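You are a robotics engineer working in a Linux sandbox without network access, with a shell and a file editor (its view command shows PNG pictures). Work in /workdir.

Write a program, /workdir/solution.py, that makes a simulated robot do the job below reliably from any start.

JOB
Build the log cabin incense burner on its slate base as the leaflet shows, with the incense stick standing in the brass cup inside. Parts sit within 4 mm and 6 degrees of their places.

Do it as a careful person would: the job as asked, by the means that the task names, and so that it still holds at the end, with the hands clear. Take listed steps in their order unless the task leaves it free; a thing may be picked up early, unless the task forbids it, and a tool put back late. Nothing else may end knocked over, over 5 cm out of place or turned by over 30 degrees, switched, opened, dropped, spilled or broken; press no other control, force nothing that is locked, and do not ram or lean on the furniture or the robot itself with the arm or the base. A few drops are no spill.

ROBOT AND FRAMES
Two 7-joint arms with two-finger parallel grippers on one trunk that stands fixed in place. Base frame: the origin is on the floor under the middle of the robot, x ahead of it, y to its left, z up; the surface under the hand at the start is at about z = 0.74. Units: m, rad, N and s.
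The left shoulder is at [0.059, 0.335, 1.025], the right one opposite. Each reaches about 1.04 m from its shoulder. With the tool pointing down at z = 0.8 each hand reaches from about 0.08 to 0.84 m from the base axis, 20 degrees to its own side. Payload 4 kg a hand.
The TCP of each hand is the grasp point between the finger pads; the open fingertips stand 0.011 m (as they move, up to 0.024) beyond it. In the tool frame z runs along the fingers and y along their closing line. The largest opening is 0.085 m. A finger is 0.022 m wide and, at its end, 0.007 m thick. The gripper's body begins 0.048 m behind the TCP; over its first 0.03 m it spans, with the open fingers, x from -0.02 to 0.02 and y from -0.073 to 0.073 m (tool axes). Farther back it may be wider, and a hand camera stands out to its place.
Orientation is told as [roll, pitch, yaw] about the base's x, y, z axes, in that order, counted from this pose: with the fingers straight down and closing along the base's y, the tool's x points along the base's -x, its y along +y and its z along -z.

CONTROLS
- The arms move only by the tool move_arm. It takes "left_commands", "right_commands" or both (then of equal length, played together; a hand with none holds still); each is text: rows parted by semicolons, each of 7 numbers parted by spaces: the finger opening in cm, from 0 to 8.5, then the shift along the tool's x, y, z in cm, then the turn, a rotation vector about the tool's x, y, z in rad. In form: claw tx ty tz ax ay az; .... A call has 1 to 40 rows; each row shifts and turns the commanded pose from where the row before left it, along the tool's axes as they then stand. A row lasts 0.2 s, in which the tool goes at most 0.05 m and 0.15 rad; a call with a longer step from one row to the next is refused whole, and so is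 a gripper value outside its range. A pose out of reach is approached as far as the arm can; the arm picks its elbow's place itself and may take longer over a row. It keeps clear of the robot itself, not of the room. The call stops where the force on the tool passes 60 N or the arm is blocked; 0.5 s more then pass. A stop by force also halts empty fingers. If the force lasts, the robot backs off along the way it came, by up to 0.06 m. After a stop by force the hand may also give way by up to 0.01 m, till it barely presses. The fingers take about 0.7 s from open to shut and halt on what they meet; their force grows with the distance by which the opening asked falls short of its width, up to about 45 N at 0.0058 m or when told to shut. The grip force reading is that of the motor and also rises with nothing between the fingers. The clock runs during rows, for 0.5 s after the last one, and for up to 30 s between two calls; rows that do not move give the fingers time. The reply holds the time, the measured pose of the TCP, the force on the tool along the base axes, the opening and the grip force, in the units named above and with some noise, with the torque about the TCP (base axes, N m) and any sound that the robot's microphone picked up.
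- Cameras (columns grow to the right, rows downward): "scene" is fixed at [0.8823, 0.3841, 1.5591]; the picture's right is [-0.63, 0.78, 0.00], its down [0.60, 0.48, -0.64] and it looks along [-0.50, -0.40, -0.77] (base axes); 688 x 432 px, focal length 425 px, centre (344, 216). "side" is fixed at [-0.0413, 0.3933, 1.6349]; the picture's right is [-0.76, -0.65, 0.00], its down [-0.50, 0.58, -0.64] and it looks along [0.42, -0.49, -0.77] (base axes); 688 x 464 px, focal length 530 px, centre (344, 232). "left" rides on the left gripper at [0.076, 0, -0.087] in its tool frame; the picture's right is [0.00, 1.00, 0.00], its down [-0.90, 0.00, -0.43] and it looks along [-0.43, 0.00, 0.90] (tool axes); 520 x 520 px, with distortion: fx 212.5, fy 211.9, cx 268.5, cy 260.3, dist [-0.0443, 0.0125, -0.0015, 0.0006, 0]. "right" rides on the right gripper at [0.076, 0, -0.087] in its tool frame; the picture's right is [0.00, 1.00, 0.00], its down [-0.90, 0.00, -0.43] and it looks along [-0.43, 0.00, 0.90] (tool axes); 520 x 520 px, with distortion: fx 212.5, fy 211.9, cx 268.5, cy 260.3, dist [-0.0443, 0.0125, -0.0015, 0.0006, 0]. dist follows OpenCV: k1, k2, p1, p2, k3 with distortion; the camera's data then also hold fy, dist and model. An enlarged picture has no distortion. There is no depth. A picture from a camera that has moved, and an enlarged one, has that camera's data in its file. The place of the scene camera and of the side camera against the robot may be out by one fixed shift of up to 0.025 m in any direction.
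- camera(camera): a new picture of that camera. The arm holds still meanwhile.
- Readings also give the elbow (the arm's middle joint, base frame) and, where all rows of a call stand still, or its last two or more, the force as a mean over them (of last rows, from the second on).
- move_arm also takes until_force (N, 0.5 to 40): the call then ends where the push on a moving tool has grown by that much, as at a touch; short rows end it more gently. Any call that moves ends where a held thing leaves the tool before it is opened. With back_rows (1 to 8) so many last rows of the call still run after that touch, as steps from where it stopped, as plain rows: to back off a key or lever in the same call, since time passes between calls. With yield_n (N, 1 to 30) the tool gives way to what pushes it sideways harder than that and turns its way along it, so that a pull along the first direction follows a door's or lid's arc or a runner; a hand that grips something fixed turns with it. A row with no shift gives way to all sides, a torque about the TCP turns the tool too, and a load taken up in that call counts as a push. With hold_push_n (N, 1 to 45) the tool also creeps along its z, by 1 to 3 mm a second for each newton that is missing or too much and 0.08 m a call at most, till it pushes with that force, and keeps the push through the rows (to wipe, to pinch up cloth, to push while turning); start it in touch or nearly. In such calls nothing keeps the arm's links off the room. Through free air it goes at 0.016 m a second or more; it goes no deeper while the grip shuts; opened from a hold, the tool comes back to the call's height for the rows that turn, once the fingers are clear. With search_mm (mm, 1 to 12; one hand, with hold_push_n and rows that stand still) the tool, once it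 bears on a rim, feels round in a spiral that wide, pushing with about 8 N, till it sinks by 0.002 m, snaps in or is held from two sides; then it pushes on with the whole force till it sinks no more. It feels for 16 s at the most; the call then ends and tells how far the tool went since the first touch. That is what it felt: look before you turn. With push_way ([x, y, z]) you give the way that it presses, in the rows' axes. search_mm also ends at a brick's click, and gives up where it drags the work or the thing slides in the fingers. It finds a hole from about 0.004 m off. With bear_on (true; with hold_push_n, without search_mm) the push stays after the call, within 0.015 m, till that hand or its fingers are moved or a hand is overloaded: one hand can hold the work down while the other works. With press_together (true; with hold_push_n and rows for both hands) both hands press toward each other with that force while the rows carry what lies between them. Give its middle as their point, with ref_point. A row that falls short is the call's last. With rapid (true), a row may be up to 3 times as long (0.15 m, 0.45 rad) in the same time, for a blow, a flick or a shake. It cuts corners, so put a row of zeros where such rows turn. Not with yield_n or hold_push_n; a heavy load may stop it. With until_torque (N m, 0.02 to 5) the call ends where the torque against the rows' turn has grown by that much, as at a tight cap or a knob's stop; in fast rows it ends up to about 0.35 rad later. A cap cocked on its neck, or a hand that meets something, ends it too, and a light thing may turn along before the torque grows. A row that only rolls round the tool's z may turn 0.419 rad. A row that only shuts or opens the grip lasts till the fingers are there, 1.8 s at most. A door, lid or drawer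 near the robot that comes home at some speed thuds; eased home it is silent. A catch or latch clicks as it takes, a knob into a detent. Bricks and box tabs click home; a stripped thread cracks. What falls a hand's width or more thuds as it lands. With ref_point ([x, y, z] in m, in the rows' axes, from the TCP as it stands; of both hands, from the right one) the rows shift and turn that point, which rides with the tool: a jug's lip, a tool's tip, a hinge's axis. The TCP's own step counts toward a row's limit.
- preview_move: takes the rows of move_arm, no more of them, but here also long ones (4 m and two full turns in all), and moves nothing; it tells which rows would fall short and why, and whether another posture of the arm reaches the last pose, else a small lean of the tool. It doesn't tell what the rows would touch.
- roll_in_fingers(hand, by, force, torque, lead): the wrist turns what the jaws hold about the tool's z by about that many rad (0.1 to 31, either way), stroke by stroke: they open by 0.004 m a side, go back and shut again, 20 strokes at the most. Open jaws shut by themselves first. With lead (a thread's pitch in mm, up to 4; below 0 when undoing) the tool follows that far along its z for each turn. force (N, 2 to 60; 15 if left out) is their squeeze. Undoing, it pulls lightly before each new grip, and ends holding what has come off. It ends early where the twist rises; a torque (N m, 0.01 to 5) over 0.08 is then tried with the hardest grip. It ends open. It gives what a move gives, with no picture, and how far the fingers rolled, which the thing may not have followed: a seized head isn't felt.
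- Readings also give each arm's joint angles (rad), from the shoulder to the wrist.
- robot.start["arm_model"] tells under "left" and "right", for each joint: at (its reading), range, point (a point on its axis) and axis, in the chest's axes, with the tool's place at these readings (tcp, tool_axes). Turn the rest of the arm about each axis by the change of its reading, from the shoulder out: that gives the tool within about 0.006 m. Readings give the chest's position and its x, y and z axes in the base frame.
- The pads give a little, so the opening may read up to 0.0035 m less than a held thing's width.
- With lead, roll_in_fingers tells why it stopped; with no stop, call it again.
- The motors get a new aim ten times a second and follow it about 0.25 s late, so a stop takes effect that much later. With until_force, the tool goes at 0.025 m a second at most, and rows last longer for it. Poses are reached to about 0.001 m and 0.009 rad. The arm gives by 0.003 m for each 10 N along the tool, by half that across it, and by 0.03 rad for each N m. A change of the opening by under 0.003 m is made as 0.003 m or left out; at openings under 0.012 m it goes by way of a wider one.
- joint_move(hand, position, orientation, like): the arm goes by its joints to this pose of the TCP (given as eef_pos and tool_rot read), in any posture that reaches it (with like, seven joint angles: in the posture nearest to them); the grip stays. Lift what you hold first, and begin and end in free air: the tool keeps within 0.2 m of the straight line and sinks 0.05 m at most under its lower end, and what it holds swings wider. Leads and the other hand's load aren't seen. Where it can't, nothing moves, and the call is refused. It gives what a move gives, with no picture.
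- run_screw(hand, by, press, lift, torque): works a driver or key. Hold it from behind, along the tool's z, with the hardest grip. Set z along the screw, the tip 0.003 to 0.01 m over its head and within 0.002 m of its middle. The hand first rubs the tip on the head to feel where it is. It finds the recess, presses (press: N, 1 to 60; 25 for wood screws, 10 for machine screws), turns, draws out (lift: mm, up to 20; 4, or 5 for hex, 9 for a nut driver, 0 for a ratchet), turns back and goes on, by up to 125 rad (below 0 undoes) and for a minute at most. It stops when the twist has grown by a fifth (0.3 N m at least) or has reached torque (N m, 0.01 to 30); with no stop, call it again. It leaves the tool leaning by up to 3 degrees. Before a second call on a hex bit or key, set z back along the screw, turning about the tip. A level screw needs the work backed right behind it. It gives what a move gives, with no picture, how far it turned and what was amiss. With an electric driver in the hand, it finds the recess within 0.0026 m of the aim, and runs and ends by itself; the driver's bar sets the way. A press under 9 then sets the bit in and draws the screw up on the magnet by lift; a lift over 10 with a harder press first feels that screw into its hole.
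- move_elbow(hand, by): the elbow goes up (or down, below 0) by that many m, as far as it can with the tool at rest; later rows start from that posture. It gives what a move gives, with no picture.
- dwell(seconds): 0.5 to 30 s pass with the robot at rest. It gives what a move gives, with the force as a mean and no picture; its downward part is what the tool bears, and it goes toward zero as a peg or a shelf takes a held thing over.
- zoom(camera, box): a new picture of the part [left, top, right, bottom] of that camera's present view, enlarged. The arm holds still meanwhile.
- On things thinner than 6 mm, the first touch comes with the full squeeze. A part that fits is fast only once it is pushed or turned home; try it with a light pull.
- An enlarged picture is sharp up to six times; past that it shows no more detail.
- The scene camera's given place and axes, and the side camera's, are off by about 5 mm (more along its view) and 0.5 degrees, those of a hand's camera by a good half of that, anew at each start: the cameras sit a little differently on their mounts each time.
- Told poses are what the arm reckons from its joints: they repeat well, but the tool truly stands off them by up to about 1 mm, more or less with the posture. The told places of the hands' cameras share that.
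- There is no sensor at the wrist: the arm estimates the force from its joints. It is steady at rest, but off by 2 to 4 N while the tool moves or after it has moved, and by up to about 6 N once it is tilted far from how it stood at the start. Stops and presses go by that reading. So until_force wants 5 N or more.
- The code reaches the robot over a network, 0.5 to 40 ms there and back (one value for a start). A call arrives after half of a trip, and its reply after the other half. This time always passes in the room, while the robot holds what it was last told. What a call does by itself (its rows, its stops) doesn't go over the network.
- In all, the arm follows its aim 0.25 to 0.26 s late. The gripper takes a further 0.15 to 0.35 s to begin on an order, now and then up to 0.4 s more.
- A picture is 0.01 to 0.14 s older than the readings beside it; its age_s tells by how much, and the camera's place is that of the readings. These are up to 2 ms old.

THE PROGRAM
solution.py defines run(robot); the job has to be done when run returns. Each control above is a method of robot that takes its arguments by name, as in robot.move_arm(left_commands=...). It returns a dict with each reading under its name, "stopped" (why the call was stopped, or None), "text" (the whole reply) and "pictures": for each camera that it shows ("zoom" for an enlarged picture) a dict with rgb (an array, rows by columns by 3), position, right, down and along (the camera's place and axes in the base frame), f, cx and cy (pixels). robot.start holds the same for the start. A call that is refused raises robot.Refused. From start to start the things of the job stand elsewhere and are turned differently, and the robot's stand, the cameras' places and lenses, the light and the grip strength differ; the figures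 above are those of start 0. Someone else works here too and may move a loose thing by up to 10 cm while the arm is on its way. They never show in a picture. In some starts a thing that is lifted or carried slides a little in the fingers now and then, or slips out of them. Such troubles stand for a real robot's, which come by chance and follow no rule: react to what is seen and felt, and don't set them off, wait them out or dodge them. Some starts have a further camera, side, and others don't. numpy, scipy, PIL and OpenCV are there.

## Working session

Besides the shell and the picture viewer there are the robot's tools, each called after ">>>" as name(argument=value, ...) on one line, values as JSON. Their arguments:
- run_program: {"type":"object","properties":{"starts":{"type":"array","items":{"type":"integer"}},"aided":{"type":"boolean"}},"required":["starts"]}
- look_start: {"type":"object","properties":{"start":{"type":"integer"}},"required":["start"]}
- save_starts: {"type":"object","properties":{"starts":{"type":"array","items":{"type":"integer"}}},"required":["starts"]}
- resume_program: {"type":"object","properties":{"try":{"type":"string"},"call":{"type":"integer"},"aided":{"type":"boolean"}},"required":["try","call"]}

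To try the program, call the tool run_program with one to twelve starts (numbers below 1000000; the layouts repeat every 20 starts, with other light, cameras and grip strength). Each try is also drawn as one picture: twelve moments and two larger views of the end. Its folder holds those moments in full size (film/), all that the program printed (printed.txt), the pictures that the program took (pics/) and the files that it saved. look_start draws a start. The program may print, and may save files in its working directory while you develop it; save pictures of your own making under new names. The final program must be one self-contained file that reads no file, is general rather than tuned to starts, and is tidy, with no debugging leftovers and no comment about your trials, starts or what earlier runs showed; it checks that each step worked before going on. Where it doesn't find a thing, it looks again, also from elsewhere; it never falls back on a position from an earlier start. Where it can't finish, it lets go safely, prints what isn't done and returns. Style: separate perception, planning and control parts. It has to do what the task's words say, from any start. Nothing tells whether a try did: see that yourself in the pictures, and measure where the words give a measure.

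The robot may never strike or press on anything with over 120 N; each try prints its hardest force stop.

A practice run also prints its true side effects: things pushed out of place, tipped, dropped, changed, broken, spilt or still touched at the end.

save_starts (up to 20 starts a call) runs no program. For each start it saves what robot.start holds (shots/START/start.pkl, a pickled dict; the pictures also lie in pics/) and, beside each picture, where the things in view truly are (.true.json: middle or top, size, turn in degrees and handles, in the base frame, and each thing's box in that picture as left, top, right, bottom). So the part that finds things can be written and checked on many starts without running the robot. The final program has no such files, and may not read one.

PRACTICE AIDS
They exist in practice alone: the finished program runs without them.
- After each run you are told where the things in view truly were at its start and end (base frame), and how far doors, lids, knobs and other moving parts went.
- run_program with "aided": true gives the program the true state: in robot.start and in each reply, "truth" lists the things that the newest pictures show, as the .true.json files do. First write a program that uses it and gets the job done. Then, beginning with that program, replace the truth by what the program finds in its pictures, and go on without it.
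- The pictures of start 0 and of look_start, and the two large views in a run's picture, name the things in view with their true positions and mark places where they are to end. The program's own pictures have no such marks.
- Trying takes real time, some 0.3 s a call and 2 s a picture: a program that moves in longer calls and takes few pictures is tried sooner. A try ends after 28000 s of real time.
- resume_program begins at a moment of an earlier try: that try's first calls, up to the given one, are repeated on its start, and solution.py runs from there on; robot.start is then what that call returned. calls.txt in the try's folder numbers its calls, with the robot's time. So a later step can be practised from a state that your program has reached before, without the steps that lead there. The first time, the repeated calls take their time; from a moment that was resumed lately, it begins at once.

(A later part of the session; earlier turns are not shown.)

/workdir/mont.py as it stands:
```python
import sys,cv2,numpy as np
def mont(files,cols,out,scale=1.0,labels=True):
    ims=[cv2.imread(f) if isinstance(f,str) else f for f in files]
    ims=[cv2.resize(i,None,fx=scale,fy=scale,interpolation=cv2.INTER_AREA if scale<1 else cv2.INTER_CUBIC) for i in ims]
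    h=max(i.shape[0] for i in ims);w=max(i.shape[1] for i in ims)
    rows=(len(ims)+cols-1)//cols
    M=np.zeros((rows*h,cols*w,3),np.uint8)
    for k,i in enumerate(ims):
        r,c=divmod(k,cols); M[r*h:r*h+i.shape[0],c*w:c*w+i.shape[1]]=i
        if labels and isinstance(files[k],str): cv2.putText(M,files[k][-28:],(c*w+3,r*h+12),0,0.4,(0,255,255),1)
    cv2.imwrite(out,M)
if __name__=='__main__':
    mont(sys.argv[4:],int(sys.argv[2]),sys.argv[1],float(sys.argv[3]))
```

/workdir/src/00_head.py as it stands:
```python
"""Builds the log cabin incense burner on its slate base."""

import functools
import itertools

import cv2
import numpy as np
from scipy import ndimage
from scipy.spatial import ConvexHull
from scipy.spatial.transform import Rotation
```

```bash
cd /workdir && cat src/20_kit.py && cat dev.py && cat devlib.py && cat solution.py
```

```text
# ---------------------------------------------------------------------------
# The kit and the hand: shapes in mm
# ---------------------------------------------------------------------------

SLATE_TOP = 16.0
COURSE = 13.0
SHORT_WALL, LONG_WALL = 70.0, 50.0


def box(xs, ys, zs):
    return list(itertools.product(xs, ys, zs))


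def both(half):
    return -half, half


def ring(radius, z, sides=20):
    return [(radius * np.cos(a), radius * np.sin(a), z) for a in np.arange(sides) * 2 * np.pi / sides]


def log_pieces(half_length, notch_at, middle=(0, 0, 0), floor=-13.0):
    """A log with a rounded square section and a chamfered notch above and below at each end."""
    def section(x, half_height=13.0, scale=1.0):
        a = np.arange(24) * np.pi / 12
        z = np.clip(13 * np.sign(np.sin(a)) * np.abs(np.sin(a)) ** 0.81, max(floor, -half_height), half_height)
        y = 13 * np.sign(np.round(np.cos(a), 6)) * np.maximum(1 - np.abs(z / 13) ** 2.47, 0) ** 0.405
        return np.c_[np.full(24, x), y * scale, z * scale] + middle

    inner, outer = notch_at - 13.6, notch_at + 13.6
    hulls = [[section(x, 6.9) for x in both(half_length - 1)],
             [section(x, 9.5) for x in both(inner)] + [section(x) for x in both(inner - 2.6)]]
    for s in (-1, 1):
        hulls.append([section(s * outer, 9.5), section(s * (outer + 2.6)),
                      section(s * (half_length - 0.8)), section(s * half_length, scale=0.94)])
    return [Convex(np.vstack(h), WOOD) for h in hulls]


def base_pieces():
    pieces = [Convex(box(both(115), (-112, 84.6), (0, 14.8)) + box(both(114.3), (-111.3, 83.9), (SLATE_TOP,)), SLATE),
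              Convex(ring(15, 15) + ring(19.1, 19.2), BRASS),
              Convex(ring(10.8, 15) + ring(10.8, 26.8), BRASS),
              Convex(box(both(29.9), (-102.9, -96.7), (15, 19.4)) + box(both(28.4), (-101.4, -98.2), (20.9,)), STONE)]
    for s in (-1, 1):
        pieces += log_pieces(97, SHORT_WALL, (0, s * LONG_WALL, SLATE_TOP), floor=-1.0)
        pieces.append(Convex(box((s * 23.2, s * 29.9), (-98, -64.7), (15, 19.4))
                             + box((s * 24.7, s * 28.4), (-98, -66.2), (20.9,)), STONE))
    return pieces


def gable_pieces():
    y = both(13)
    pieces = [Convex(box(both(74), y, (6.5, 15)) + box(both(5.5), y, (63,)), WOOD),
              Convex(box(both(36.3), y, (2, 8)) + box(both(34.3), y, (0,)), WOOD)]
    for s in (-1, 1):
        pieces.append(Convex(box((s * 63.8, s * 74), y, (2, 8)) + box((s * 65.8, s * 74), y, (0,)), WOOD))
    return pieces


def roof_pieces():
    pieces = [Convex(box(both(105), both(7.3), (60, 73.8)), GREEN),
              Convex(box(both(16), both(16), (58.6, 78)) + box(both(16), both(16), (59,)), STONE),
              Convex(box(both(7), both(7), (77, 89.8)) + box(both(5.5), both(5.5), (92,)), BRASS)]
    for s in (-1, 1):
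        pieces.append(Convex(box(both(105), (s * 86,), (0, 6.1)) + box(both(105), (0,), (59, 66.2)), GREEN))
        pieces.append(Convex(box(both(16), (s * 16,), (52, 60)) + box(both(16), (s * 4,), (60,)), STONE))
    return pieces


def chimney_pieces():
    walls = [box(both(16), (s * 7.6, s * 16), (0, 34)) for s in (-1, 1)]
    walls += [box((s * 7.6, s * 16), both(16), (0, 34)) for s in (-1, 1)]
    return [Convex(w, STONE) for w in walls]


def doorway_pieces():
    return [Convex(box(both(22), both(15), (0.3, 15.4)), WOOD), Convex(box(both(18.9), (6.8, 14.9), (14, 56)), RED)]


def stick_pieces():
    return [Convex(ring(6.3, 0) + ring(7, 0.8) + ring(7, 29.2) + ring(6.3, 30), OLIVE)]


def fingertip(gap):
    """How far the fingertips stand beyond the TCP at this opening: they swing on a link."""
    return 0.024 - 0.05715 + np.sqrt(0.05715 ** 2 - max(gap / 2 - 0.005, 0) ** 2)


@functools.lru_cache(maxsize=None)
def hand_solid(gap_mm, with_camera=True):
    """The gripper and the wrist in the tool frame."""
    h, t = gap_mm / 2, fingertip(gap_mm * MM) / MM
    hulls = [box(both(21), both(32), (-47,)) + box(both(21), both(40), (-62,)) + ring(40, -80, 8) + ring(42, -140, 8),
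             ring(48, -140, 8) + ring(48, -350, 8)]
    for s in (-1, 1):
        def across(*ys):
            return [s * y for y in ys]
        hulls += [box(both(11), across(h, h + 7), (t,)) + box(both(11), across(h + 10), (t - 6,))
                  + box(both(11), across(h, h + 12), (t - 38,)),
                  box(both(13), across(h + 2, h + 14), (t - 36,)) + box(both(14), across(h + 1, h + 14), (t - 50,))
                  + box(both(14), across(h + 32), (t - 44, t - 58)),
                  box(both(19), across(h + 1, h + 14), (t - 48,)) + box(both(19), across(6, 20), (-82,)),
                  box(both(14), across(h + 22, h + 34), (t - 52,)) + box(both(14), across(36, h / 2 + 52), (-70,))]
    if with_camera:
        hulls += [box((58, 104), both(20), (-122, -72)) + box((35,), both(20), (-135, -110)),
                  box((40, 90), both(48), (-185, -148))]
    return Solid([Convex(points, BLACK) for points in hulls])
import glob,pickle,sys,json,time
exec(''.join(open(f).read() for f in sorted(glob.glob('/workdir/src/*.py'))))
from mont import mont
def bgr(rgb): return cv2.cvtColor(np.ascontiguousarray(rgb).astype(np.uint8),cv2.COLOR_RGB2BGR)
TN={'slate base':'base','incense stick':'stick','short notched log':'short log','long notched log':'long log','cabin gable':'gable','cabin doorway':'doorway','cabin roof':'roof','stone chimney':'chimney'}
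SOL={'base':Solid(base_pieces()),'stick':Solid(stick_pieces()),'short log':Solid(log_pieces(77,50)),'long log':Solid(log_pieces(97,70)),'gable':Solid(gable_pieces()),'doorway':Solid(doorway_pieces()),'roof':Solid(roof_pieces()),'chimney':Solid(chimney_pieces())}
def true_bodies(things):
    out=[]
    for t in things:
        if t['name'] in TN:
            k=TN[t['name']];T=pose(t['centre'])@about('z',t['yaw'])@pose(-SOL[k].middle); out.append((k,T))
    return out
def all_true(i):
    seen={}
    for f in sorted(glob.glob(f'/workdir/shots/{i}/pics/*.true.json')):
        for t in json.load(open(f))['things']: seen[(t['name'],tuple(t['centre']))]=t
    return list(seen.values())
import numpy as np, time, pickle
from scipy.spatial.transform import Rotation as Rot
R0=np.diag([-1.,1,-1])
def rot_of(rpy): return Rot.from_euler('xyz',rpy).as_matrix()@R0
def down(yaw,pitch=0.):
    return Rot.from_euler('z',yaw).as_matrix()@Rot.from_euler('y',pitch).as_matrix()@R0
class Arm:
    def __init__(s,robot,side):
        s.r=robot;s.side=side;s.last=robot.start
        s.p=np.array(robot.start[side+'_eef_pos']);s.R=rot_of(robot.start[side+'_tool_rot']);s.g=8.5
    def rows(s,p,R,g=None,step=0.04,turn=0.14):
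        if g is not None: s.g=g
        p=np.array(p,float)
        rv=Rot.from_matrix(s.R.T@R).as_rotvec()
        n=max(1,int(np.ceil(max(np.linalg.norm(p-s.p)/step,np.linalg.norm(rv)/turn))))
        out=[];Rc=s.R.copy();d=(p-s.p)/n;dR=Rot.from_rotvec(rv/n).as_matrix()
        for i in range(n):
            t=Rc.T@d*100
            out.append('%.3f %.4f %.4f %.4f %.5f %.5f %.5f'%(s.g,*t,*(rv/n)));Rc=Rc@dR
        s.p=p;s.R=R
        return out
    def send(s,rows,**k):
        for i in range(0,len(rows),40):
            t=time.time()
            r=s.r.move_arm(**{s.side+'_commands':';'.join(rows[i:i+40])},**k)
            s.last=r
            pm=np.array(r[s.side+'_eef_pos']);Rm=rot_of(r[s.side+'_tool_rot'])
            print(s.side,'t',r['time_s'],'real %.1f'%(time.time()-t),'n',len(rows),'err',np.round((pm-s.p)*1000,1),np.round(Rot.from_matrix(Rm@s.R.T).as_rotvec(),4),'q',r[s.side+'_joint angles'],'F',r[s.side+'_ft_force'],'gap',r[s.side+'_finger_gap'],r[s.side+'_grasp_force'],r['stopped'],list(r['pictures']))
        if np.linalg.norm(pm-s.p)>0.005 or np.linalg.norm(Rm-s.R)>0.03:
            print('SHORT',[l for l in r['text'].split('\n') if not l.startswith(('left_','right_','chest','time'))]); s.sync()
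        return r
    def go(s,p,R,g=None,**k): return s.send(s.rows(p,R,g),**k)
    def sync(s):
        s.p=np.array(s.last[s.side+'_eef_pos']);s.R=rot_of(s.last[s.side+'_tool_rot'])
import cv2
def project(pic,P):
    P=np.atleast_2d(P)-pic['position']
    x=P@pic['right'];y=P@pic['down'];z=P@pic['along']
    x,y=x/z,y/z
    if 'dist' in pic:
        k1,k2,p1,p2,k3=pic['dist'];r2=x*x+y*y;f=1+k1*r2+k2*r2*r2+k3*r2**3
        x,y=x*f+2*p1*x*y+p2*(r2+2*x*x),y*f+p1*(r2+2*y*y)+2*p2*x*y
    return np.stack([pic['f']*x+pic['cx'],pic.get('fy',pic['f'])*y+pic['cy']],1)
CAMP=np.array([0.076,0,-0.087])
def zoom_at(robot,arm,P,rad):
    pic=dict(robot.start['pictures'][arm.side])
    p=np.array(arm.last[arm.side+'_eef_pos']);R=rot_of(arm.last[arm.side+'_tool_rot'])
    pic.update(position=p+R@CAMP,right=R@[0,1,0],down=R@[-.903,0,-.43],along=R@[-.43,0,.903])
    uv=project(pic,P)[0]; h=max(44,rad*pic['f']/((P-pic['position'])@pic['along']))
    h=min(h,259); u=np.clip(uv[0],h,520-h);v=np.clip(uv[1],h,520-h)
    return robot.zoom(camera=arm.side,box=[int(u-h),int(v-h),int(u+h),int(v+h)])['pictures']['zoom']
def view_pose(P,yaw,tilt,dist):
    R=down(yaw,-tilt)
    cam=np.array(P)-dist*R[:,2]
    return cam-R@CAMP,R
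import numpy as np, time, pickle
from scipy.spatial.transform import Rotation as Rot
R0=np.diag([-1.,1,-1])
def rot_of(rpy): return Rot.from_euler('xyz',rpy).as_matrix()@R0
def down(yaw,pitch=0.):
    return Rot.from_euler('z',yaw).as_matrix()@Rot.from_euler('y',pitch).as_matrix()@R0
class Arm:
    def __init__(s,robot,side):
        s.r=robot;s.side=side;s.last=robot.start
        s.p=np.array(robot.start[side+'_eef_pos']);s.R=rot_of(robot.start[side+'_tool_rot']);s.g=8.5
    def rows(s,p,R,g=None,step=0.04,turn=0.14):
        if g is not None: s.g=g
        p=np.array(p,float)
        rv=Rot.from_matrix(s.R.T@R).as_rotvec()
        n=max(1,int(np.ceil(max(np.linalg.norm(p-s.p)/step,np.linalg.norm(rv)/turn))))
        out=[];Rc=s.R.copy();d=(p-s.p)/n;dR=Rot.from_rotvec(rv/n).as_matrix()
        for i in range(n):
            t=Rc.T@d*100
            out.append('%.3f %.4f %.4f %.4f %.5f %.5f %.5f'%(s.g,*t,*(rv/n)));Rc=Rc@dR
        s.p=p;s.R=R
        return out
    def send(s,rows,**k):
        for i in range(0,len(rows),40):
            t=time.time()
            r=s.r.move_arm(**{s.side+'_commands':';'.join(rows[i:i+40])},**k)
            s.last=r
            pm=np.array(r[s.side+'_eef_pos']);Rm=rot_of(r[s.side+'_tool_rot'])
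            print(s.side,'t',r['time_s'],'real %.1f'%(time.time()-t),'n',len(rows),'err',np.round((pm-s.p)*1000,1),np.round(Rot.from_matrix(Rm@s.R.T).as_rotvec(),4),'q',r[s.side+'_joint angles'],'F',r[s.side+'_ft_force'],'gap',r[s.side+'_finger_gap'],r[s.side+'_grasp_force'],r['stopped'],list(r['pictures']))
        if np.linalg.norm(pm-s.p)>0.005 or np.linalg.norm(Rm-s.R)>0.03:
            print('SHORT',[l for l in r['text'].split('\n') if not l.startswith(('left_','right_','chest','time'))]); s.sync()
        return r
    def go(s,p,R,g=None,**k): return s.send(s.rows(p,R,g),**k)
    def sync(s):
        s.p=np.array(s.last[s.side+'_eef_pos']);s.R=rot_of(s.last[s.side+'_tool_rot'])
import cv2
def project(pic,P):
    P=np.atleast_2d(P)-pic['position']
    x=P@pic['right'];y=P@pic['down'];z=P@pic['along']
    x,y=x/z,y/z
    if 'dist' in pic:
        k1,k2,p1,p2,k3=pic['dist'];r2=x*x+y*y;f=1+k1*r2+k2*r2*r2+k3*r2**3
        x,y=x*f+2*p1*x*y+p2*(r2+2*x*x),y*f+p1*(r2+2*y*y)+2*p2*x*y
    return np.stack([pic['f']*x+pic['cx'],pic.get('fy',pic['f'])*y+pic['cy']],1)
CAMP=np.array([0.076,0,-0.087])
def zoom_at(robot,arm,P,rad):
    pic=dict(robot.start['pictures'][arm.side])
    p=np.array(arm.last[arm.side+'_eef_pos']);R=rot_of(arm.last[arm.side+'_tool_rot'])
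    pic.update(position=p+R@CAMP,right=R@[0,1,0],down=R@[-.903,0,-.43],along=R@[-.43,0,.903])
    uv=project(pic,P)[0]; h=max(44,rad*pic['f']/((P-pic['position'])@pic['along']))
    h=min(h,259); u=np.clip(uv[0],h,520-h);v=np.clip(uv[1],h,520-h)
    return robot.zoom(camera=arm.side,box=[int(u-h),int(v-h),int(u+h),int(v+h)])['pictures']['zoom']
def view_pose(P,yaw,tilt,dist):
    R=down(yaw,-tilt)
    cam=np.array(P)-dist*R[:,2]
    return cam-R@CAMP,R
def run(robot):
    R=Arm(robot,'right');L=Arm(robot,'left')
    out=[]
    def snap(arm,name,P,zs):
        arm.last=robot.dwell(seconds=0.5)
        for off,rad in zs:
            z=zoom_at(robot,arm,np.array(P)+off,rad); out.append((name,z,arm.last[arm.side+'_eef_pos'],arm.last[arm.side+'_tool_rot']))
    def look(arm,name,P,yaw,tilt,dist,zs):
        p,Rt=view_pose(P,np.radians(yaw),np.radians(tilt),dist)
        arm.go(p,Rt); snap(arm,name,P,zs)
    o=np.zeros(3)
    for c in ('8.5 -45 0 20 0 0 0','8.5 0 0 0 0 0 2;8.5 0 0 0 0 0 2','8.5 0 -45 0 0 0 0','8.5 -10 0 20 0 0 0;8.5 -23 8 4 0 0 0;8.5 -2 0 0 0 0 0;8.5 -2 0 0 0 0 0;8.5 20 0 0 0 0 0','8.5 0 -85 0 0 0 0'):
        r=robot.preview_move(left_commands=c); print(c,'->',r['text'])
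    P=[0.614,0.242,0.772]; zs=[(o,0.085),(np.array([0.012,0.05,-0.015]),0.03),(np.array([-0.012,-0.05,-0.015]),0.03)]
    look(L,'gable',P,77,0,0.2,zs)
    look(L,'gable',P,77,45,0.22,zs[:1])
    look(L,'gable',P,167,0,0.2,zs[:1])
    p=np.array([0.70,0.28,0.86]); L.go(p-[0.076,0,0],down(np.radians(167))); snap(L,'gable',P,zs)
    L.go([0.5,0.25,0.95],down(np.radians(90)))
    P=[0.535,0.234,0.772]; zs=[(o,0.085),(np.array([-0.005,0.05,-0.015]),0.03),(np.array([0.005,-0.05,-0.015]),0.03)]
    look(L,'gable',P,5,0,0.2,zs[:1])
    look(L,'gable',P,5,45,0.25,zs[:1])
    look(L,'gable',P,35,62,0.22,zs)
    P=[0.272,0.312,0.753]; zs=[(o,0.11),(np.array([-0.014,0.07,0]),0.03),(np.array([0.014,-0.07,0]),0.03)]
    look(L,'long',P,11,0,0.2,zs)
    look(L,'long',P,101,0,0.2,zs)
    # fingers of the right hand seen by the left camera
    P=np.array([0.42,-0.08,0.93])
    R.go(P,down(np.radians(-90)),g=8.5)
    look(L,'fing',P+[0,0,0.04],-90+360-180-180+180,0,0.2,[]) if False else None
    L.go([0.45,0.3,1.0],down(0))
    pickle.dump(out,open('close.pkl','wb'))
    for g in (8.5,4.0,2.6,1.4,0):
        r=R.send(['%.1f 0 0 0 0 0 0'%g]*3); R.g=g
        z=robot.zoom(camera='right',box=[140,230,400,490])['pictures']['zoom']; out.append(('own',z,r['right_eef_pos'],r['right_tool_rot'],r['right_finger_gap']))
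        sc=robot.start['pictures']['scene']; uv=project(sc,P+[0,0,0.06])[0]
        z=robot.zoom(camera='scene',box=[int(uv[0]-80),int(uv[1]-55),int(uv[0]+80),int(uv[1]+55)])['pictures']['zoom']; out.append(('fing',z,r['right_eef_pos'],r['right_tool_rot'],r['right_finger_gap']))
    pickle.dump(out,open('close.pkl','wb'))
```

View /workdir/start0/pics/000_scene.png

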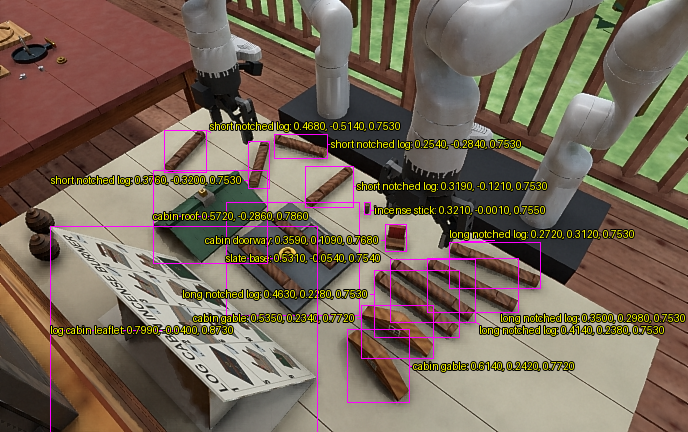

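```bash
cd /workdir && cat meas.py | head -120; cat lay.py | head -50; ls shots/0 shots/0/pics; cat shots/0/pics/000_scene.true.json | head -c 1500; cat shots/0/pics/000_left.json
```

```text
import pickle,sys
exec(open('src/00_head.py').read()); exec(open('src/10_geometry.py').read())
from mont import mont
TABLE,WOOD,SLATE,GREEN,RED,OLIVE,STONE,BRASS,BLACK=range(9)
def box(x,y,z): return list(itertools.product(x,y,z))
def pm(a): return (-a,a)
def ring(r,z,n=20,c=(0,0)): return [(c[0]+r*np.cos(a),c[1]+r*np.sin(a),z) for a in np.arange(n)*2*np.pi/n]
def log(D,half,notch,c=(0,0,0),floor=-99):
    a=np.arange(24)*np.pi/12; e=2/D['exp']
    y=D['r']*np.sign(np.cos(a))*np.abs(np.cos(a))**e; z=D['rz']*np.sign(np.sin(a))*np.abs(np.sin(a))**e
    def sec(x,s=1,zc=99):
        zz=np.clip(z*s,max(-zc,floor),zc); yy=np.where(zz!=z*s,np.sign(y)*np.minimum(np.abs(y*s),D['r']*np.abs(1-np.minimum(np.abs(zz/D['rz']/s),1)**D['exp'])**(1/D['exp'])*s),y*s)
        return np.c_[np.full(24,x),yy,zz]+c
    w=D['nw']/2;ch=D['nch']
    P=[np.vstack([sec(-half+1,zc=D['nz']),sec(half-1,zc=D['nz'])]),np.vstack([sec(-(notch-w-ch)),sec(notch-w-ch),sec(-(notch-w),zc=D['nz']+2),sec(notch-w,zc=D['nz']+2)])]
    for s in(-1,1): P.append(np.vstack([sec(s*(notch+w),zc=D['nz']+2),sec(s*(notch+w+ch)),sec(s*(half-D['ech'])),sec(s*half,1-D['ech']/13)]))
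    return [(p,WOOD) for p in P]
def shapes(D,name):
    if name=='short': return log(D,D['sh'],D['sn'])
    if name=='long': return log(D,D['lh'],D['ln'])
    if name=='stick': return [(ring(D['sr'],1)+ring(D['sr'],D['sz']-D['sc'])+ring(D['sr']-D['sc'],D['sz'])+ring(D['sr']-D['sc'],0),OLIVE)]
    if name=='chim':
        o,i,h=D['co'],D['ci'],D['ch']
        return [(box(pm(o),(i,o),(0,h)),STONE),(box(pm(o),(-o,-i),(0,h)),STONE),(box((i,o),pm(o),(0,h)),STONE),(box((-o,-i),pm(o),(0,h)),STONE)]
    if name=='door': return [(box(pm(D['dx']),pm(D['dy']),(D['d0'],D['dz'])),WOOD),(box(pm(D['lx']),(D['ly0'],D['ly1']),(D['dz']-1,D['lz'])),RED)]
    if name=='gable':
        y=pm(D['gy']);n,w,d=D['gn'],D['gw']/2,D['gd']
        return [(box(pm(D['gx']),y,(d,D['ge']))+box(pm(D['gt']),y,(D['gz'],)),WOOD),(box(pm(n-w),y,(2,d+1))+box(pm(n-w-2),y,(0,)),WOOD)]+[(box((s*(n+w),s*D['gx']),y,(2,d+1))+box((s*(n+w+2),s*D['gx']),y,(0,)),WOOD) for s in(-1,1)]
    if name=='roof':
        P=[]
        for s in(-1,1):
            a=np.arctan2(D['ru'],D['ry']);t=D['rt']
            P.append(([(x,s*y,z) for x in pm(D['rx']) for y,z in((D['ry'],0),(D['ry2'],D['re']),(0,D['ru']),(0,D['rtop']))],GREEN))
        P+=[(box(pm(D['bx']),pm(D['by']),(D['ru']+1,D['bz'])),GREEN),(box(pm(D['k']),pm(D['k']),(D['ru']-8,D['kz'])),STONE),
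            (box(pm(D['p']),pm(D['p']),(D['kz']-1,D['pz0']))+box(pm(D['p1']),pm(D['p1']),(D['pz'],)),BRASS)]
        return P
    if name=='base':
        h=D['h']
        P=[(box(pm(D['x']),(D['y0'],D['y1']),(0,h-D['sch']))+box(pm(D['x']-D['sch']),(D['y0']+D['sch'],D['y1']-D['sch']),(h,)),SLATE)]
        for s in(-1,1): P+=log(D,D['lh'],D['ln'],(0,s*D['sy'],D['lzc']),floor=-6.5)
        P+=[(ring(D['dr'],h-1,24)+ring(D['dr'],D['dh'],24),BRASS)]
        o=ring(D['cr'],h,12);i=ring(D['cri'],h,12)
        P+=[(ring(D['cr'],h,24)+ring(D['cr'],D['cz'],24),BRASS)]
        kz=D['kh']
        P+=[(box(pm(D['kxo']),(D['kyo'],D['kyi']),(h-1,kz-1.5))+box(pm(D['kxo']-1.5),(D['kyo']+1.5,D['kyi']-1.5),(kz,)),STONE)]
        for s in(-1,1): P+=[(box((s*D['kxi'],s*D['kxo']),(D['kyi']-1,D['ky1']),(h-1,kz-1.5))+box((s*(D['kxi']+1.5),s*(D['kxo']-1.5)),(D['kyi']-1,D['ky1']-1.5),(kz,)),STONE)]
        return P
D=dict(r=13,rz=13,exp=2.6,nw=29,nch=2,nz=6.5,ech=1,sh=77,sn=50,lh=97,ln=70,sr=7,sz=30,sc=0.7,co=16,ci=7.5,ch=34,dx=22,dy=15,d0=1,dz=14,lx=18,ly0=7,ly1=15,lz=56,
 gy=13,gn=50,gw=29,gd=6.5,gx=74,ge=21,gt=5,gz=63,ru=52,ry=83,rt=5,rx=105,ry2=86,re=7,rtop=66,bx=105,by=7,bz=68,k=16,kz=78,p=6.5,pz0=89,p1=5,pz=92,
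 h=10,x=115,y0=-114,y1=83,sch=1,sy=50,lzc=16.5,dr=18,dh=12,cr=10,cri=8,cz=22,kh=15,kxo=29,kxi=23,kyo=-102,kyi=-96,ky1=-65)
try: D.update(pickle.load(open('dims.pkl','rb')))
except Exception: pass
def P(x,y,z,yaw): return pose((x,y,z))@about('z',yaw)
OBJ={'short':P(.468,-.514,.753,17),'roof':P(.572,-.286,.74,2),'base':P(.531,-.054,.74,-95)@pose((0,.0155,0)),'stick':P(.321,-.001,.74,0),'chim':P(.249,.051,.74,133),'door':P(.359,.109,.74,119),
     'gable':P(.614,.242,.74,-103),'gable2':P(.535,.234,.74,-85),'long':P(.272,.312,.753,-79)}
d0=pickle.load(open('close0.pkl','rb'));d1=pickle.load(open('close1.pkl','rb'))
V=[(e[0],'right' if i<45 else 'left',e[1]) for i,e in enumerate(d0[:53])]+[(e[0] if not 8<=i<=12 else 'gable2','left',e[1]) for i,e in enumerate(d1[:19])]
def camT(p): 
    R=np.c_[p['right'],p['down'],p['along']]; u,_,vt=np.linalg.svd(R); return pose(p['position'],u@vt)
def proj(p,C,X):
    Y=apply(inverse(C),X); return Y[:,:2]/Y[:,2:]*p['f']+[p['cx'],p['cy']]
def corr(C,c): return C@pose(c[:3],turn(c[3:]))
def samples(S,T,p,C,step=9):
    o=apply(inverse(T),C[:3,3]); out=[]
    for k,pc in enumerate(S.pieces):
        for (i,j),f in zip(pc.edge_ends,pc.edge_faces):
            a,b=pc.points[i],pc.points[j]; s=f@(o-(a+b)/2)>0
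            if not(s[0]!=s[1] or (s.all() and f[0]@f[1]<0.75)): continue
            uv=proj(p,C,apply(T,[a,b])); L=np.linalg.norm(uv[1]-uv[0])
            if L<3 or L>5000: continue
            n=max(1,int(L/step))
            for t in (np.arange(n)+.5)/n: out.append((k,i,j,t,*unit(uv[1]-uv[0])))
    out=np.array(out); X=pts(S,out); uv=proj(p,C,apply(T,X)); nr=np.c_[-out[:,5],out[:,4]]
    ok=(uv>12).all(1)&(uv<508).all(1); out,X,uv,nr=out[ok],X[ok],uv[ok],nr[ok]
    h=[]
    for s in(-1,1):
        q=uv+s*2*nr; r=unit(np.c_[(q-[p['cx'],p['cy']])/p['f'],np.ones(len(q))])@C[:3,:3].T
        h.append(cast_all([(S,T)],C[:3,3],r))
    dist=np.linalg.norm(X-o,axis=1); near=np.minimum(h[0][0],h[1][0])
    differ=(h[0][2]!=h[1][2])|((h[0][1]*h[1][1]).sum(1)<0.75)
    far=np.maximum(h[0][0],h[1][0]); ok=differ&(far>dist-0.002)&(np.abs(near-dist)<0.010)
    sil=h[0][2]!=h[1][2]
    return out[ok],uv[ok],nr[ok],sil[ok]
def pts(S,out,raw=None):
    PP=[p.points for p in S.pieces] if raw is None else [np.asarray(p,float)*MM for p,_ in raw]
    off=np.cumsum([0]+[len(p) for p in PP]); A=np.vstack(PP); k=out[:,0].astype(int)
    a=A[off[k]+out[:,1].astype(int)];b=A[off[k]+out[:,2].astype(int)]
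    return a+(b-a)*out[:,3:4]
def search(p,uv,nr,R):
    t=np.arange(-R-3,R+4); s=np.arange(-3,4,1.5); tg=np.c_[nr[:,1],-nr[:,0]]
    g=uv[:,None,None]+t[None,:,None,None]*nr[:,None,None]+s[None,None,:,None]*tg[:,None,None]-0.5
    im=p['rgb'].astype(np.float32)
    pr=cv2.remap(im,g[...,0].reshape(len(uv),-1).astype(np.float32),g[...,1].reshape(len(uv),-1).astype(np.float32),cv2.INTER_LINEAR,borderMode=cv2.BORDER_REPLICATE).reshape(len(uv),len(t),len(s),3).mean(2)
    gr=np.linalg.norm(ndimage.gaussian_filter1d(pr,1,axis=1,order=1),axis=2)[:,3:-3]
    t=t[3:-3]; sc=gr*np.exp(-0.5*(t/(R*0.8))**2); k=np.clip(sc.argmax(1),1,len(t)-2); r=np.arange(len(k))
    a,b,c=gr[r,k-1],gr[r,k],gr[r,k+1]; den=np.minimum(a-2*b+c,-1e-3)
    return t[k]+np.clip(0.5*(a-c)/den,-1,1),b
if __name__=='__main__':
    import os
    cam={'left':np.zeros(6),'right':np.zeros(6)}
    if os.path.exists('measstate.pkl'): cam,OBJ=pickle.load(open('measstate.pkl','rb'))
    names=list(OBJ); keys=list(D); D0=dict(D); fixed=set('bx sc r rz sh lh sr sz co ch dx dy lz gy gx gz rx pz x cri'.split())
    for Rmm,free in eval(sys.argv[1]):
        n=12+6*len(names)+len(keys); H=np.zeros((n,n));g=np.zeros(n); stats={}
        S={k:Solid([Convex(*q) for q in shapes(D,k.rstrip('2'))]) for k in names}
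        RAW={k:[shapes({**D,key:D[key]+0.01},k.rstrip('2')) for key in keys] for k in names} if free else None
        for name,side,p in V:
            C0=camT(p);C=corr(C0,cam[side]);T=OBJ[name]
            out,uv,nr,sil=samples(S[name],T,p,C)
            if len(out)<5: continue
            X=pts(S[name],out); mmpx=np.linalg.norm(T[:3,3]-C[:3,3])/p['f']*1000
            off,st=search(p,uv,nr,int(max(3,Rmm/mmpx)))
            J=np.zeros((len(uv),n)); f=lambda C_,T_,X_:((proj(p,C_,apply(T_,X_))-uv)*nr).sum(1)
            for a in range(6):
                e=np.zeros(6);e[a]=1e-5
                J[:,(side=='right')*6+a]=f(corr(C0,cam[side]+e),T,X)/1e-5
                J[:,12+6*names.index(name)+a]=f(C,nudged(T,e),X)/1e-5
            if free:
                for a,key in enumerate(keys): J[:,12+6*len(names)+a]=f(C,T,pts(None,out,RAW[name][a]))/0.01
            r=off*mmpx;J*=mmpx; w=np.minimum(st/6,1)*np.where(sil,1,0.3)/(1+(r/(Rmm*0.35))**2)**2/0.3**2
import json,glob,numpy as np,cv2,pickle
from mont import mont
ims=[]
for i in range(20):
    seen={}
    for f in sorted(glob.glob(f'shots/{i}/pics/*.true.json')):
        for t in json.load(open(f))['things']: seen[(t['name'],tuple(t['centre']))]=t
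    im=np.full((360,520,3),255,np.uint8)
    px=lambda x,y:(int(260-y*360),int(380-x*360+20))
    for s in (0.335,-0.335): cv2.circle(im,px(0.059,s),int(0.725*360),(200,200,200),1)
    for t in seen.values():
        a=np.radians(t['yaw']);c,s=np.cos(a),np.sin(a);l,w=t['size'][0]/2,t['size'][1]/2
        pts=[px(t['centre'][0]+c*u-s*v,t['centre'][1]+s*u+c*v) for u,v in((l,w),(l,-w),(-l,-w),(-l,w))]
        col={'slate base':(120,80,50),'cabin roof':(0,140,0),'cabin gable':(0,140,255),'cabin doorway':(0,0,220),'incense stick':(0,160,160),'stone chimney':(100,100,100),'log cabin leaflet':(200,0,200)}.get(t['name'],(20,50,110))
        cv2.polylines(im,[np.array(pts)],True,col,1,cv2.LINE_AA)
    st=pickle.load(open(f'shots/{i}/start.pkl','rb'))
    cv2.putText(im,f"{i} n={len(seen)} z={min(t['foot_top_z'][0] for t in seen.values())} L{st['left_eef_pos']} R{st['right_eef_pos']}",(3,354),0,0.33,(0,0,0),1)
    cv2.rectangle(im,(0,0),(519,359),(0,0,0),1); ims.append(im)
mont(ims,4,'m1.png')
shots/0:
pics
start.pkl

shots/0/pics:
000_left.json
000_left.png
000_left.true.json
000_right.json
000_right.png
000_right.true.json
000_scene.json
000_scene.png
000_scene.true.json
000_side.json
000_side.png
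000_side.true.json
{"time_s": 0.0, "things": [{"name": "slate base", "centre": [0.531, -0.054, 0.754], "size": [0.23, 0.197, 0.029], "yaw": -95.0, "tilt": 0, "foot_top_z": [0.74, 0.769], "box": [226, 202, 359, 315]}, {"name": "incense stick", "centre": [0.321, -0.001, 0.755], "size": [0.014, 0.014, 0.03], "yaw": 43.0, "tilt": 0, "foot_top_z": [0.74, 0.77], "box": [364, 202, 370, 214]}, {"name": "short notched log", "centre": [0.254, -0.284, 0.753], "size": [0.154, 0.026, 0.026], "yaw": -74.0, "tilt": 0, "foot_top_z": [0.74, 0.766], "box": [274, 134, 327, 158]}, {"name": "long notched log", "centre": [0.272, 0.312, 0.753], "size": [0.194, 0.026, 0.026], "yaw": -79.0, "tilt": 0, "foot_top_z": [0.74, 0.766], "box": [449, 242, 540, 288]}, {"name": "short notched log", "centre": [0.376, -0.32, 0.753], "size": [0.154, 0.026, 0.026], "yaw": 35.0, "tilt": 0, "foot_top_z": [0.74, 0.766], "box": [248, 141, 269, 188]}, {"name": "long notched log", "centre": [0.35, 0.298, 0.753], "size": [0.194, 0.026, 0.026], "yaw": -84.0, "tilt": 0, "foot_top_z": [0.74, 0.766], "box": [427, 258, 518, 312]}, {"name": "short notched log", "centre": [0.468, -0.514, 0.753], "size": [0.154, 0.026, 0.026], "yaw": 17.0, "tilt": 0, "foot_top_z": [0.74, 0.766], "box": [164, 130, 206, 172]}, {"name": "long notched log", "centre": [0.414, 0.238, 0.753], "size": [0.194, 0.026, 0.026], "yaw": -91.0, "tilt": 0, "foot_top_z": [0.74, 0.766], "box": [390, 259, 475, 322]}, {"name": "short notched log", "centre": [0.319, -0.121, 0.753], "s{"position": [0.4242, 0.2144, 1.1216], "right": [0.0023, 1.0, 0.0008], "down": [0.9031, -0.0024, 0.4295], "along": [0.4295, -0.0002, -0.9031], "f": 212.5, "cx": 268.5, "cy": 260.3, "fy": 211.9, "dist": [-0.0443, 0.0125, -0.0015, 0.0006, 0], "model": "radial", "age_s": 0.027}
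```

```bash
cd /workdir && cat > t5.py <<'E'
from dev import *
d0=pickle.load(open('close0.pkl','rb'))
for e in d0[:53:4]:
    p=e[1]; R=Rotation.from_euler('xyz',e[3]).as_matrix()@np.diag([-1.,1,-1])
    im=p['rgb'].reshape(-1,3).astype(float); b=im.sum(1); m=im[b>np.percentile(b,85)]
    print(e[0],p['f'],p['cx'],p['cy'],np.round(R.T@p['along'],3),np.round(R.T@(np.array(p['position'])-e[2]),4),np.median(m,0),p.get('age_s'))
st=pickle.load(open('shots/0/start.pkl','rb')); print(st.keys()); print(st['arm_model']['left'])
E
python3 t5.py; sed -n 1,40p runs/006*/printed.txt | cut -c1-260 | grep -i "^left t" | head -8
```

```text
short 507.9 264.2 510.8 [-0.43   0.001  0.903] [ 0.0757 -0.0006 -0.087 ] [220. 204. 176.] 0.033
short 1232.6 269.0 684.5 [-0.43  -0.002  0.903] [ 0.0759 -0.0001 -0.0864] [189. 174. 149.] 0.024
short 1205.7 640.1 840.9 [-0.43  -0.002  0.903] [ 0.076   0.0006 -0.0873] [189. 174. 150.] 0.045
short 632.3 263.5 568.6 [-0.431 -0.002  0.903] [ 0.0759  0.0007 -0.0864] [177. 162. 140.] 0.037
roof 1218.5 269.1 850.3 [-0.43  -0.001  0.903] [ 0.076   0.0007 -0.0871] [118. 107.  95.] 0.036
roof 1218.5 263.4 850.3 [-0.43   0.001  0.903] [ 0.0759 -0.0002 -0.087 ] [119. 108.  96.] 0.043
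roof 921.3 -106.7 1170.9 [-0.43  -0.001  0.903] [ 0.0754 -0.0003 -0.0867] [182. 169. 145.] 0.02
base 1183.2 -240.4 1107.7 [-0.431 -0.     0.902] [ 0.0759  0.0001 -0.087 ] [131. 124. 112.] 0.02
base 1027.2 293.1 1019.7 [-0.43   0.001  0.903] [ 0.0756 -0.0003 -0.0867] [122. 113. 105.] 0.024
base 1216.1 158.1 861.1 [-0.43  -0.002  0.903] [ 0.0764  0.0003 -0.0871] [255. 254. 124.] 0.043
base 335.1 266.3 397.9 [-0.43  -0.001  0.903] [ 0.0757  0.0005 -0.0875] [182. 169. 145.] 0.029
base 1242.3 387.1 439.0 [-0.43  -0.001  0.903] [ 0.0757  0.0005 -0.0875] [195. 180. 150.] 0.033
chim 1219.6 263.4 844.6 [-0.431 -0.001  0.902] [ 0.0761 -0.0009 -0.0875] [162. 153. 131.] 0.024
door 1140.7 263.0 812.8 [-0.432 -0.002  0.902] [ 0.076  -0.001  -0.0872] [176. 165. 142.] 0.015
dict_keys(['stopped', 'text', 'time_s', 'left_eef_pos', 'left_tool_rot', 'left_ft_force', 'left_wrist_torque', 'left_finger_gap', 'left_grasp_force', 'left_joint angles', 'left_elbow', 'right_eef_pos', 'right_tool_rot', 'right_ft_force', 'right_wrist_torque', 'right_finger_gap', 'right_grasp_force', 'right_joint angles', 'right_elbow', 'chest position', 'chest axes', 'pictures', 'arm_model'])
{'at': [-0.14364, 0.42987, -0.61174, 1.43222, 0.24731, 1.35734, 2.66459], 'range': [[-3.05433, 3.05433], [-2.19911, 2.19911], [-3.05433, 3.05433], [0.03491, 2.53073], [-3.05433, 3.05433], [-2.04204, 2.04204], [-3.05433, 3.05433]], 'point': [[0.06, 0.33, -0.1284], [0.0592, 0.3353, 0.0], [0.1451, 0.3542, 0.1912], [0.2293, 0.3611, 0.384], [0.4077, 0.2618, 0.3413], [0.4995, 0.2141, 0.3188], [0.4993, 0.214, 0.1513]], 'axis': [[0.0, 0.0, -1.0], [-0.1431, 0.9897, 0.0], [0.4124, 0.0596, 0.909], [0.3995, 0.885, -0.2393], [0.8679, -0.4492, -0.2123], [0.4596, 0.8881, 0.0], [-0.0005, 0.0002, -1.0]], 'slides': [False, False, False, False, False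, False, False], 'tcp': [0.4993, 0.214, 0.0093], 'tool_axes': [[-1.0, 0.0006, 0.0005], [0.0006, 1.0, 0.0002], [-0.0005, 0.0002, -1.0]]}
left t 2.7 real 2.4 n 10 err [-0.3  0.5  0.7] [-0.0017  0.0014  0.0011] q [-0.089, 0.768, -0.211, 1.26, 0.161, 1.131, 1.662] F [-1.5, 0.8, 2.0] gap 0.0852 0.0 None []
left t 5.7 real 1.9 n 6 err [ 0.1 -0.3  0.3] [0.0024 0.0031 0.0016] q [0.658, 0.89, 0.12, 1.185, 0.644, 1.422, 1.014] F [0.2, 4.0, -1.0] gap 0.0852 0.2 None []
left t 9.9 real 3.1 n 13 err [-0.   0.5 -0.2] [-0.0039  0.0009  0.0013] q [0.267, 0.578, 0.195, 1.621, -0.136, 0.956, 0.201] F [0.2, 1.5, 0.7] gap 0.0852 0.0 None []
left t 12.1 real 1.3 n 3 err [-0.7  0.8 -0.7] [-0.0023  0.0036  0.0033] q [0.183, 0.777, 0.185, 1.323, -0.152, 1.061, 0.25] F [-0.5, 1.3, 0.9] gap 0.0852 0.1 None []
left t 15.8 real 2.5 n 10 err [-0.4  0.8  0.6] [-0.002  -0.      0.0002] q [0.047, 0.426, -0.182, 1.646, 0.084, 1.077, 1.318] F [0.6, 1.6, 1.3] gap 0.0852 0.0 None []
left t 18.6 real 4.1 n 11 err [-0.1  0.5 -0.2] [-0.0025  0.0058  0.0017] q [-0.099, 0.787, -0.49, 1.306, 0.372, 1.143, 2.63] F [-2.7, 2.2, 2.5] gap 0.0852 0.1 None []
left t 22.6 real 2.7 n 6 err [-0.6  0.9  0.4] [-0.0017  0.0033  0.0023] q [0.393, 0.201, -0.175, 2.45, 1.92, 0.501, 0.705] F [0.2, 1.0, -0.7] gap 0.0852 0.0 None []
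left t 25.2 real 2.0 n 5 err [-0.2  0.4  0.1] [-0.0006  0.0034  0.0048] q [0.906, 0.696, -0.148, 2.173, 1.396, 1.206, 0.293] F [0.9, 2.7, 0.6] gap 0.0852 0.0 None []
```

```bash
cd /workdir && cat t4.py | head -40; python3 -c "
import pickle
c=pickle.load(open('col.pkl','rb')); print(type(c), len(c))
try:
  for k,v in c.items(): print(k,type(v),getattr(v,'shape',len(v)))
except Exception as e: print(type(c[0]), [getattr(x,'shape',x) for x in c[0]])
"
```

```text
from dev import *
import meas
cam,OBJ=pickle.load(open('measstate.pkl','rb'))
data=[d for d in pickle.load(open('col.pkl','rb')) if d[2] in(0,1,2,3,8) and d[4].max()<245]
NM={'short':'short log','long':'long log','chim':'chimney','door':'doorway','gable2':'gable'}
B=[(SOL[NM.get(k,k)],T) for k,T in OBJ.items()]
for name,side,p in meas.V:
    C=meas.corr(meas.camT(p),cam[side]);u,v=np.meshgrid(np.arange(0,520,4)+.5,np.arange(0,520,4)+.5)
    r=unit(np.c_[(u.ravel()-p['cx'])/p['f'],(v.ravel()-p['cy'])/p['f'],np.ones(u.size)])@C[:3,:3].T
    m=cast_all([(SOL[NM.get(name,name)],OBJ[name])],C[:3,3],r)[2].reshape(u.shape);im=p['rgb'][::4,::4].astype(float)
    for k in (4,5,6,7):
        e=cv2.erode((m==k).astype(np.uint8),np.ones((3,3)))>0
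        if e.sum(): c=im[e];data.append((0,side,k,c[np.random.permutation(len(c))[:1500]],np.array([169,157,135.] if side=='left' else [206,192,166.])))
for k,n in enumerate('TABLE WOOD SLATE GREEN RED OLIVE STONE BRASS BLACK'.split()):
    f=np.vstack([np.log((c+6)/(t+6)) for _,_,kk,c,t in data if kk==k]);u=f[:,0]-f[:,1];v=f[:,2]-f[:,1];l=f.mean(1);print(n,end=': ')
    for a in np.arange(-2.4,0.4,0.3):
        s=(l>=a)&(l<a+0.3)
        if s.mean()>0.008: print('[%.2f %d%% u%.2f/%.3f v%.2f/%.3f]'%(a+.15,100*s.mean(),np.median(u[s]),1.48*np.median(np.abs(u[s]-np.median(u[s]))),np.median(v[s]),1.48*np.median(np.abs(v[s]-np.median(v[s])))),end=' ')
    print()
<class 'list'> 345
<class 'tuple'> [0, 'left', 0, (400, 3), (3,)]
```

```bash
cd /workdir && python3 t4.py
```

```text
TABLE: [-0.45 3% u0.03/0.026 v-0.02/0.025] [-0.15 37% u0.01/0.011 v-0.01/0.015] [0.15 57% u-0.01/0.007 v0.01/0.012] 
WOOD: [-1.65 0% u0.46/0.085 v-0.34/0.117] [-1.35 4% u0.44/0.049 v-0.32/0.113] [-1.05 15% u0.41/0.040 v-0.28/0.103] [-0.75 47% u0.35/0.043 v-0.19/0.082] [-0.45 29% u0.30/0.036 v-0.14/0.067] [-0.15 0% u0.10/0.097 v-0.04/0.043] 
SLATE: [-1.05 1% u-0.08/0.035 v0.15/0.041] [-0.75 39% u-0.09/0.018 v0.17/0.018] [-0.45 58% u-0.09/0.016 v0.16/0.019] 
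GREEN: [-1.65 0% u-0.53/0.078 v-0.26/0.031] [-1.35 6% u-0.46/0.076 v-0.24/0.050] [-1.05 32% u-0.47/0.064 v-0.19/0.046] [-0.75 54% u-0.42/0.053 v-0.12/0.034] [-0.45 5% u-0.34/0.027 v-0.09/0.024] 
RED: [-1.65 13% u0.96/0.062 v-0.07/0.058] [-1.35 41% u0.94/0.052 v-0.06/0.050] [-1.05 6% u0.69/0.246 v-0.04/0.053] [-0.75 18% u0.77/0.111 v0.08/0.054] [-0.45 19% u0.63/0.020 v0.09/0.019] 
OLIVE: [-1.95 1% u0.09/0.026 v-0.48/0.050] [-1.65 29% u0.07/0.037 v-0.44/0.076] [-1.35 21% u0.02/0.029 v-0.41/0.063] [-1.05 2% u0.01/0.018 v-0.42/0.046] [-0.75 12% u0.00/0.010 v-0.37/0.023] [-0.45 32% u-0.00/0.012 v-0.28/0.017] 
STONE: [-1.95 0% u0.08/0.046 v-0.01/0.048] [-1.65 1% u0.08/0.037 v0.02/0.044] [-1.35 4% u0.05/0.059 v0.02/0.047] [-1.05 15% u0.03/0.045 v0.02/0.032] [-0.75 15% u0.02/0.024 v0.05/0.022] [-0.45 44% u0.02/0.011 v0.06/0.012] [-0.15 17% u0.01/0.008 v0.05/0.009] 
BRASS: [-2.25 2% u0.64/0.081 v-1.25/0.198] [-1.95 6% u0.52/0.067 v-1.71/0.350] [-1.65 18% u0.44/0.092 v-1.49/0.492] [-1.35 12% u0.29/0.147 v-1.15/0.414] [-1.05 3% u0.27/0.052 v-1.08/0.146] [-0.75 6% u0.21/0.048 v-0.99/0.100] [-0.45 5% u0.21/0.027 v-0.98/0.075] [-0.15 24% u0.06/0.083 v-0.80/0.111] [0.15 17% u-0.06/0.006 v-0.55/0.061] 
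BLACK: [-2.25 13% u0.00/0.077 v-0.00/0.097] [-1.95 25% u-0.02/0.052 v0.05/0.068] [-1.65 30% u-0.04/0.040 v0.09/0.044] [-1.35 5% u-0.03/0.056 v0.09/0.069] [-1.05 2% u0.13/0.208 v-0.05/0.170] [-0.75 3% u0.22/0.268 v-0.20/0.363] [-0.45 7% u0.29/0.080 v-0.41/0.130] [-0.15 3% u0.04/0.097 v-0.03/0.138] [0.15 5% u-0.03/0.012 v0.08/0.023] 
```

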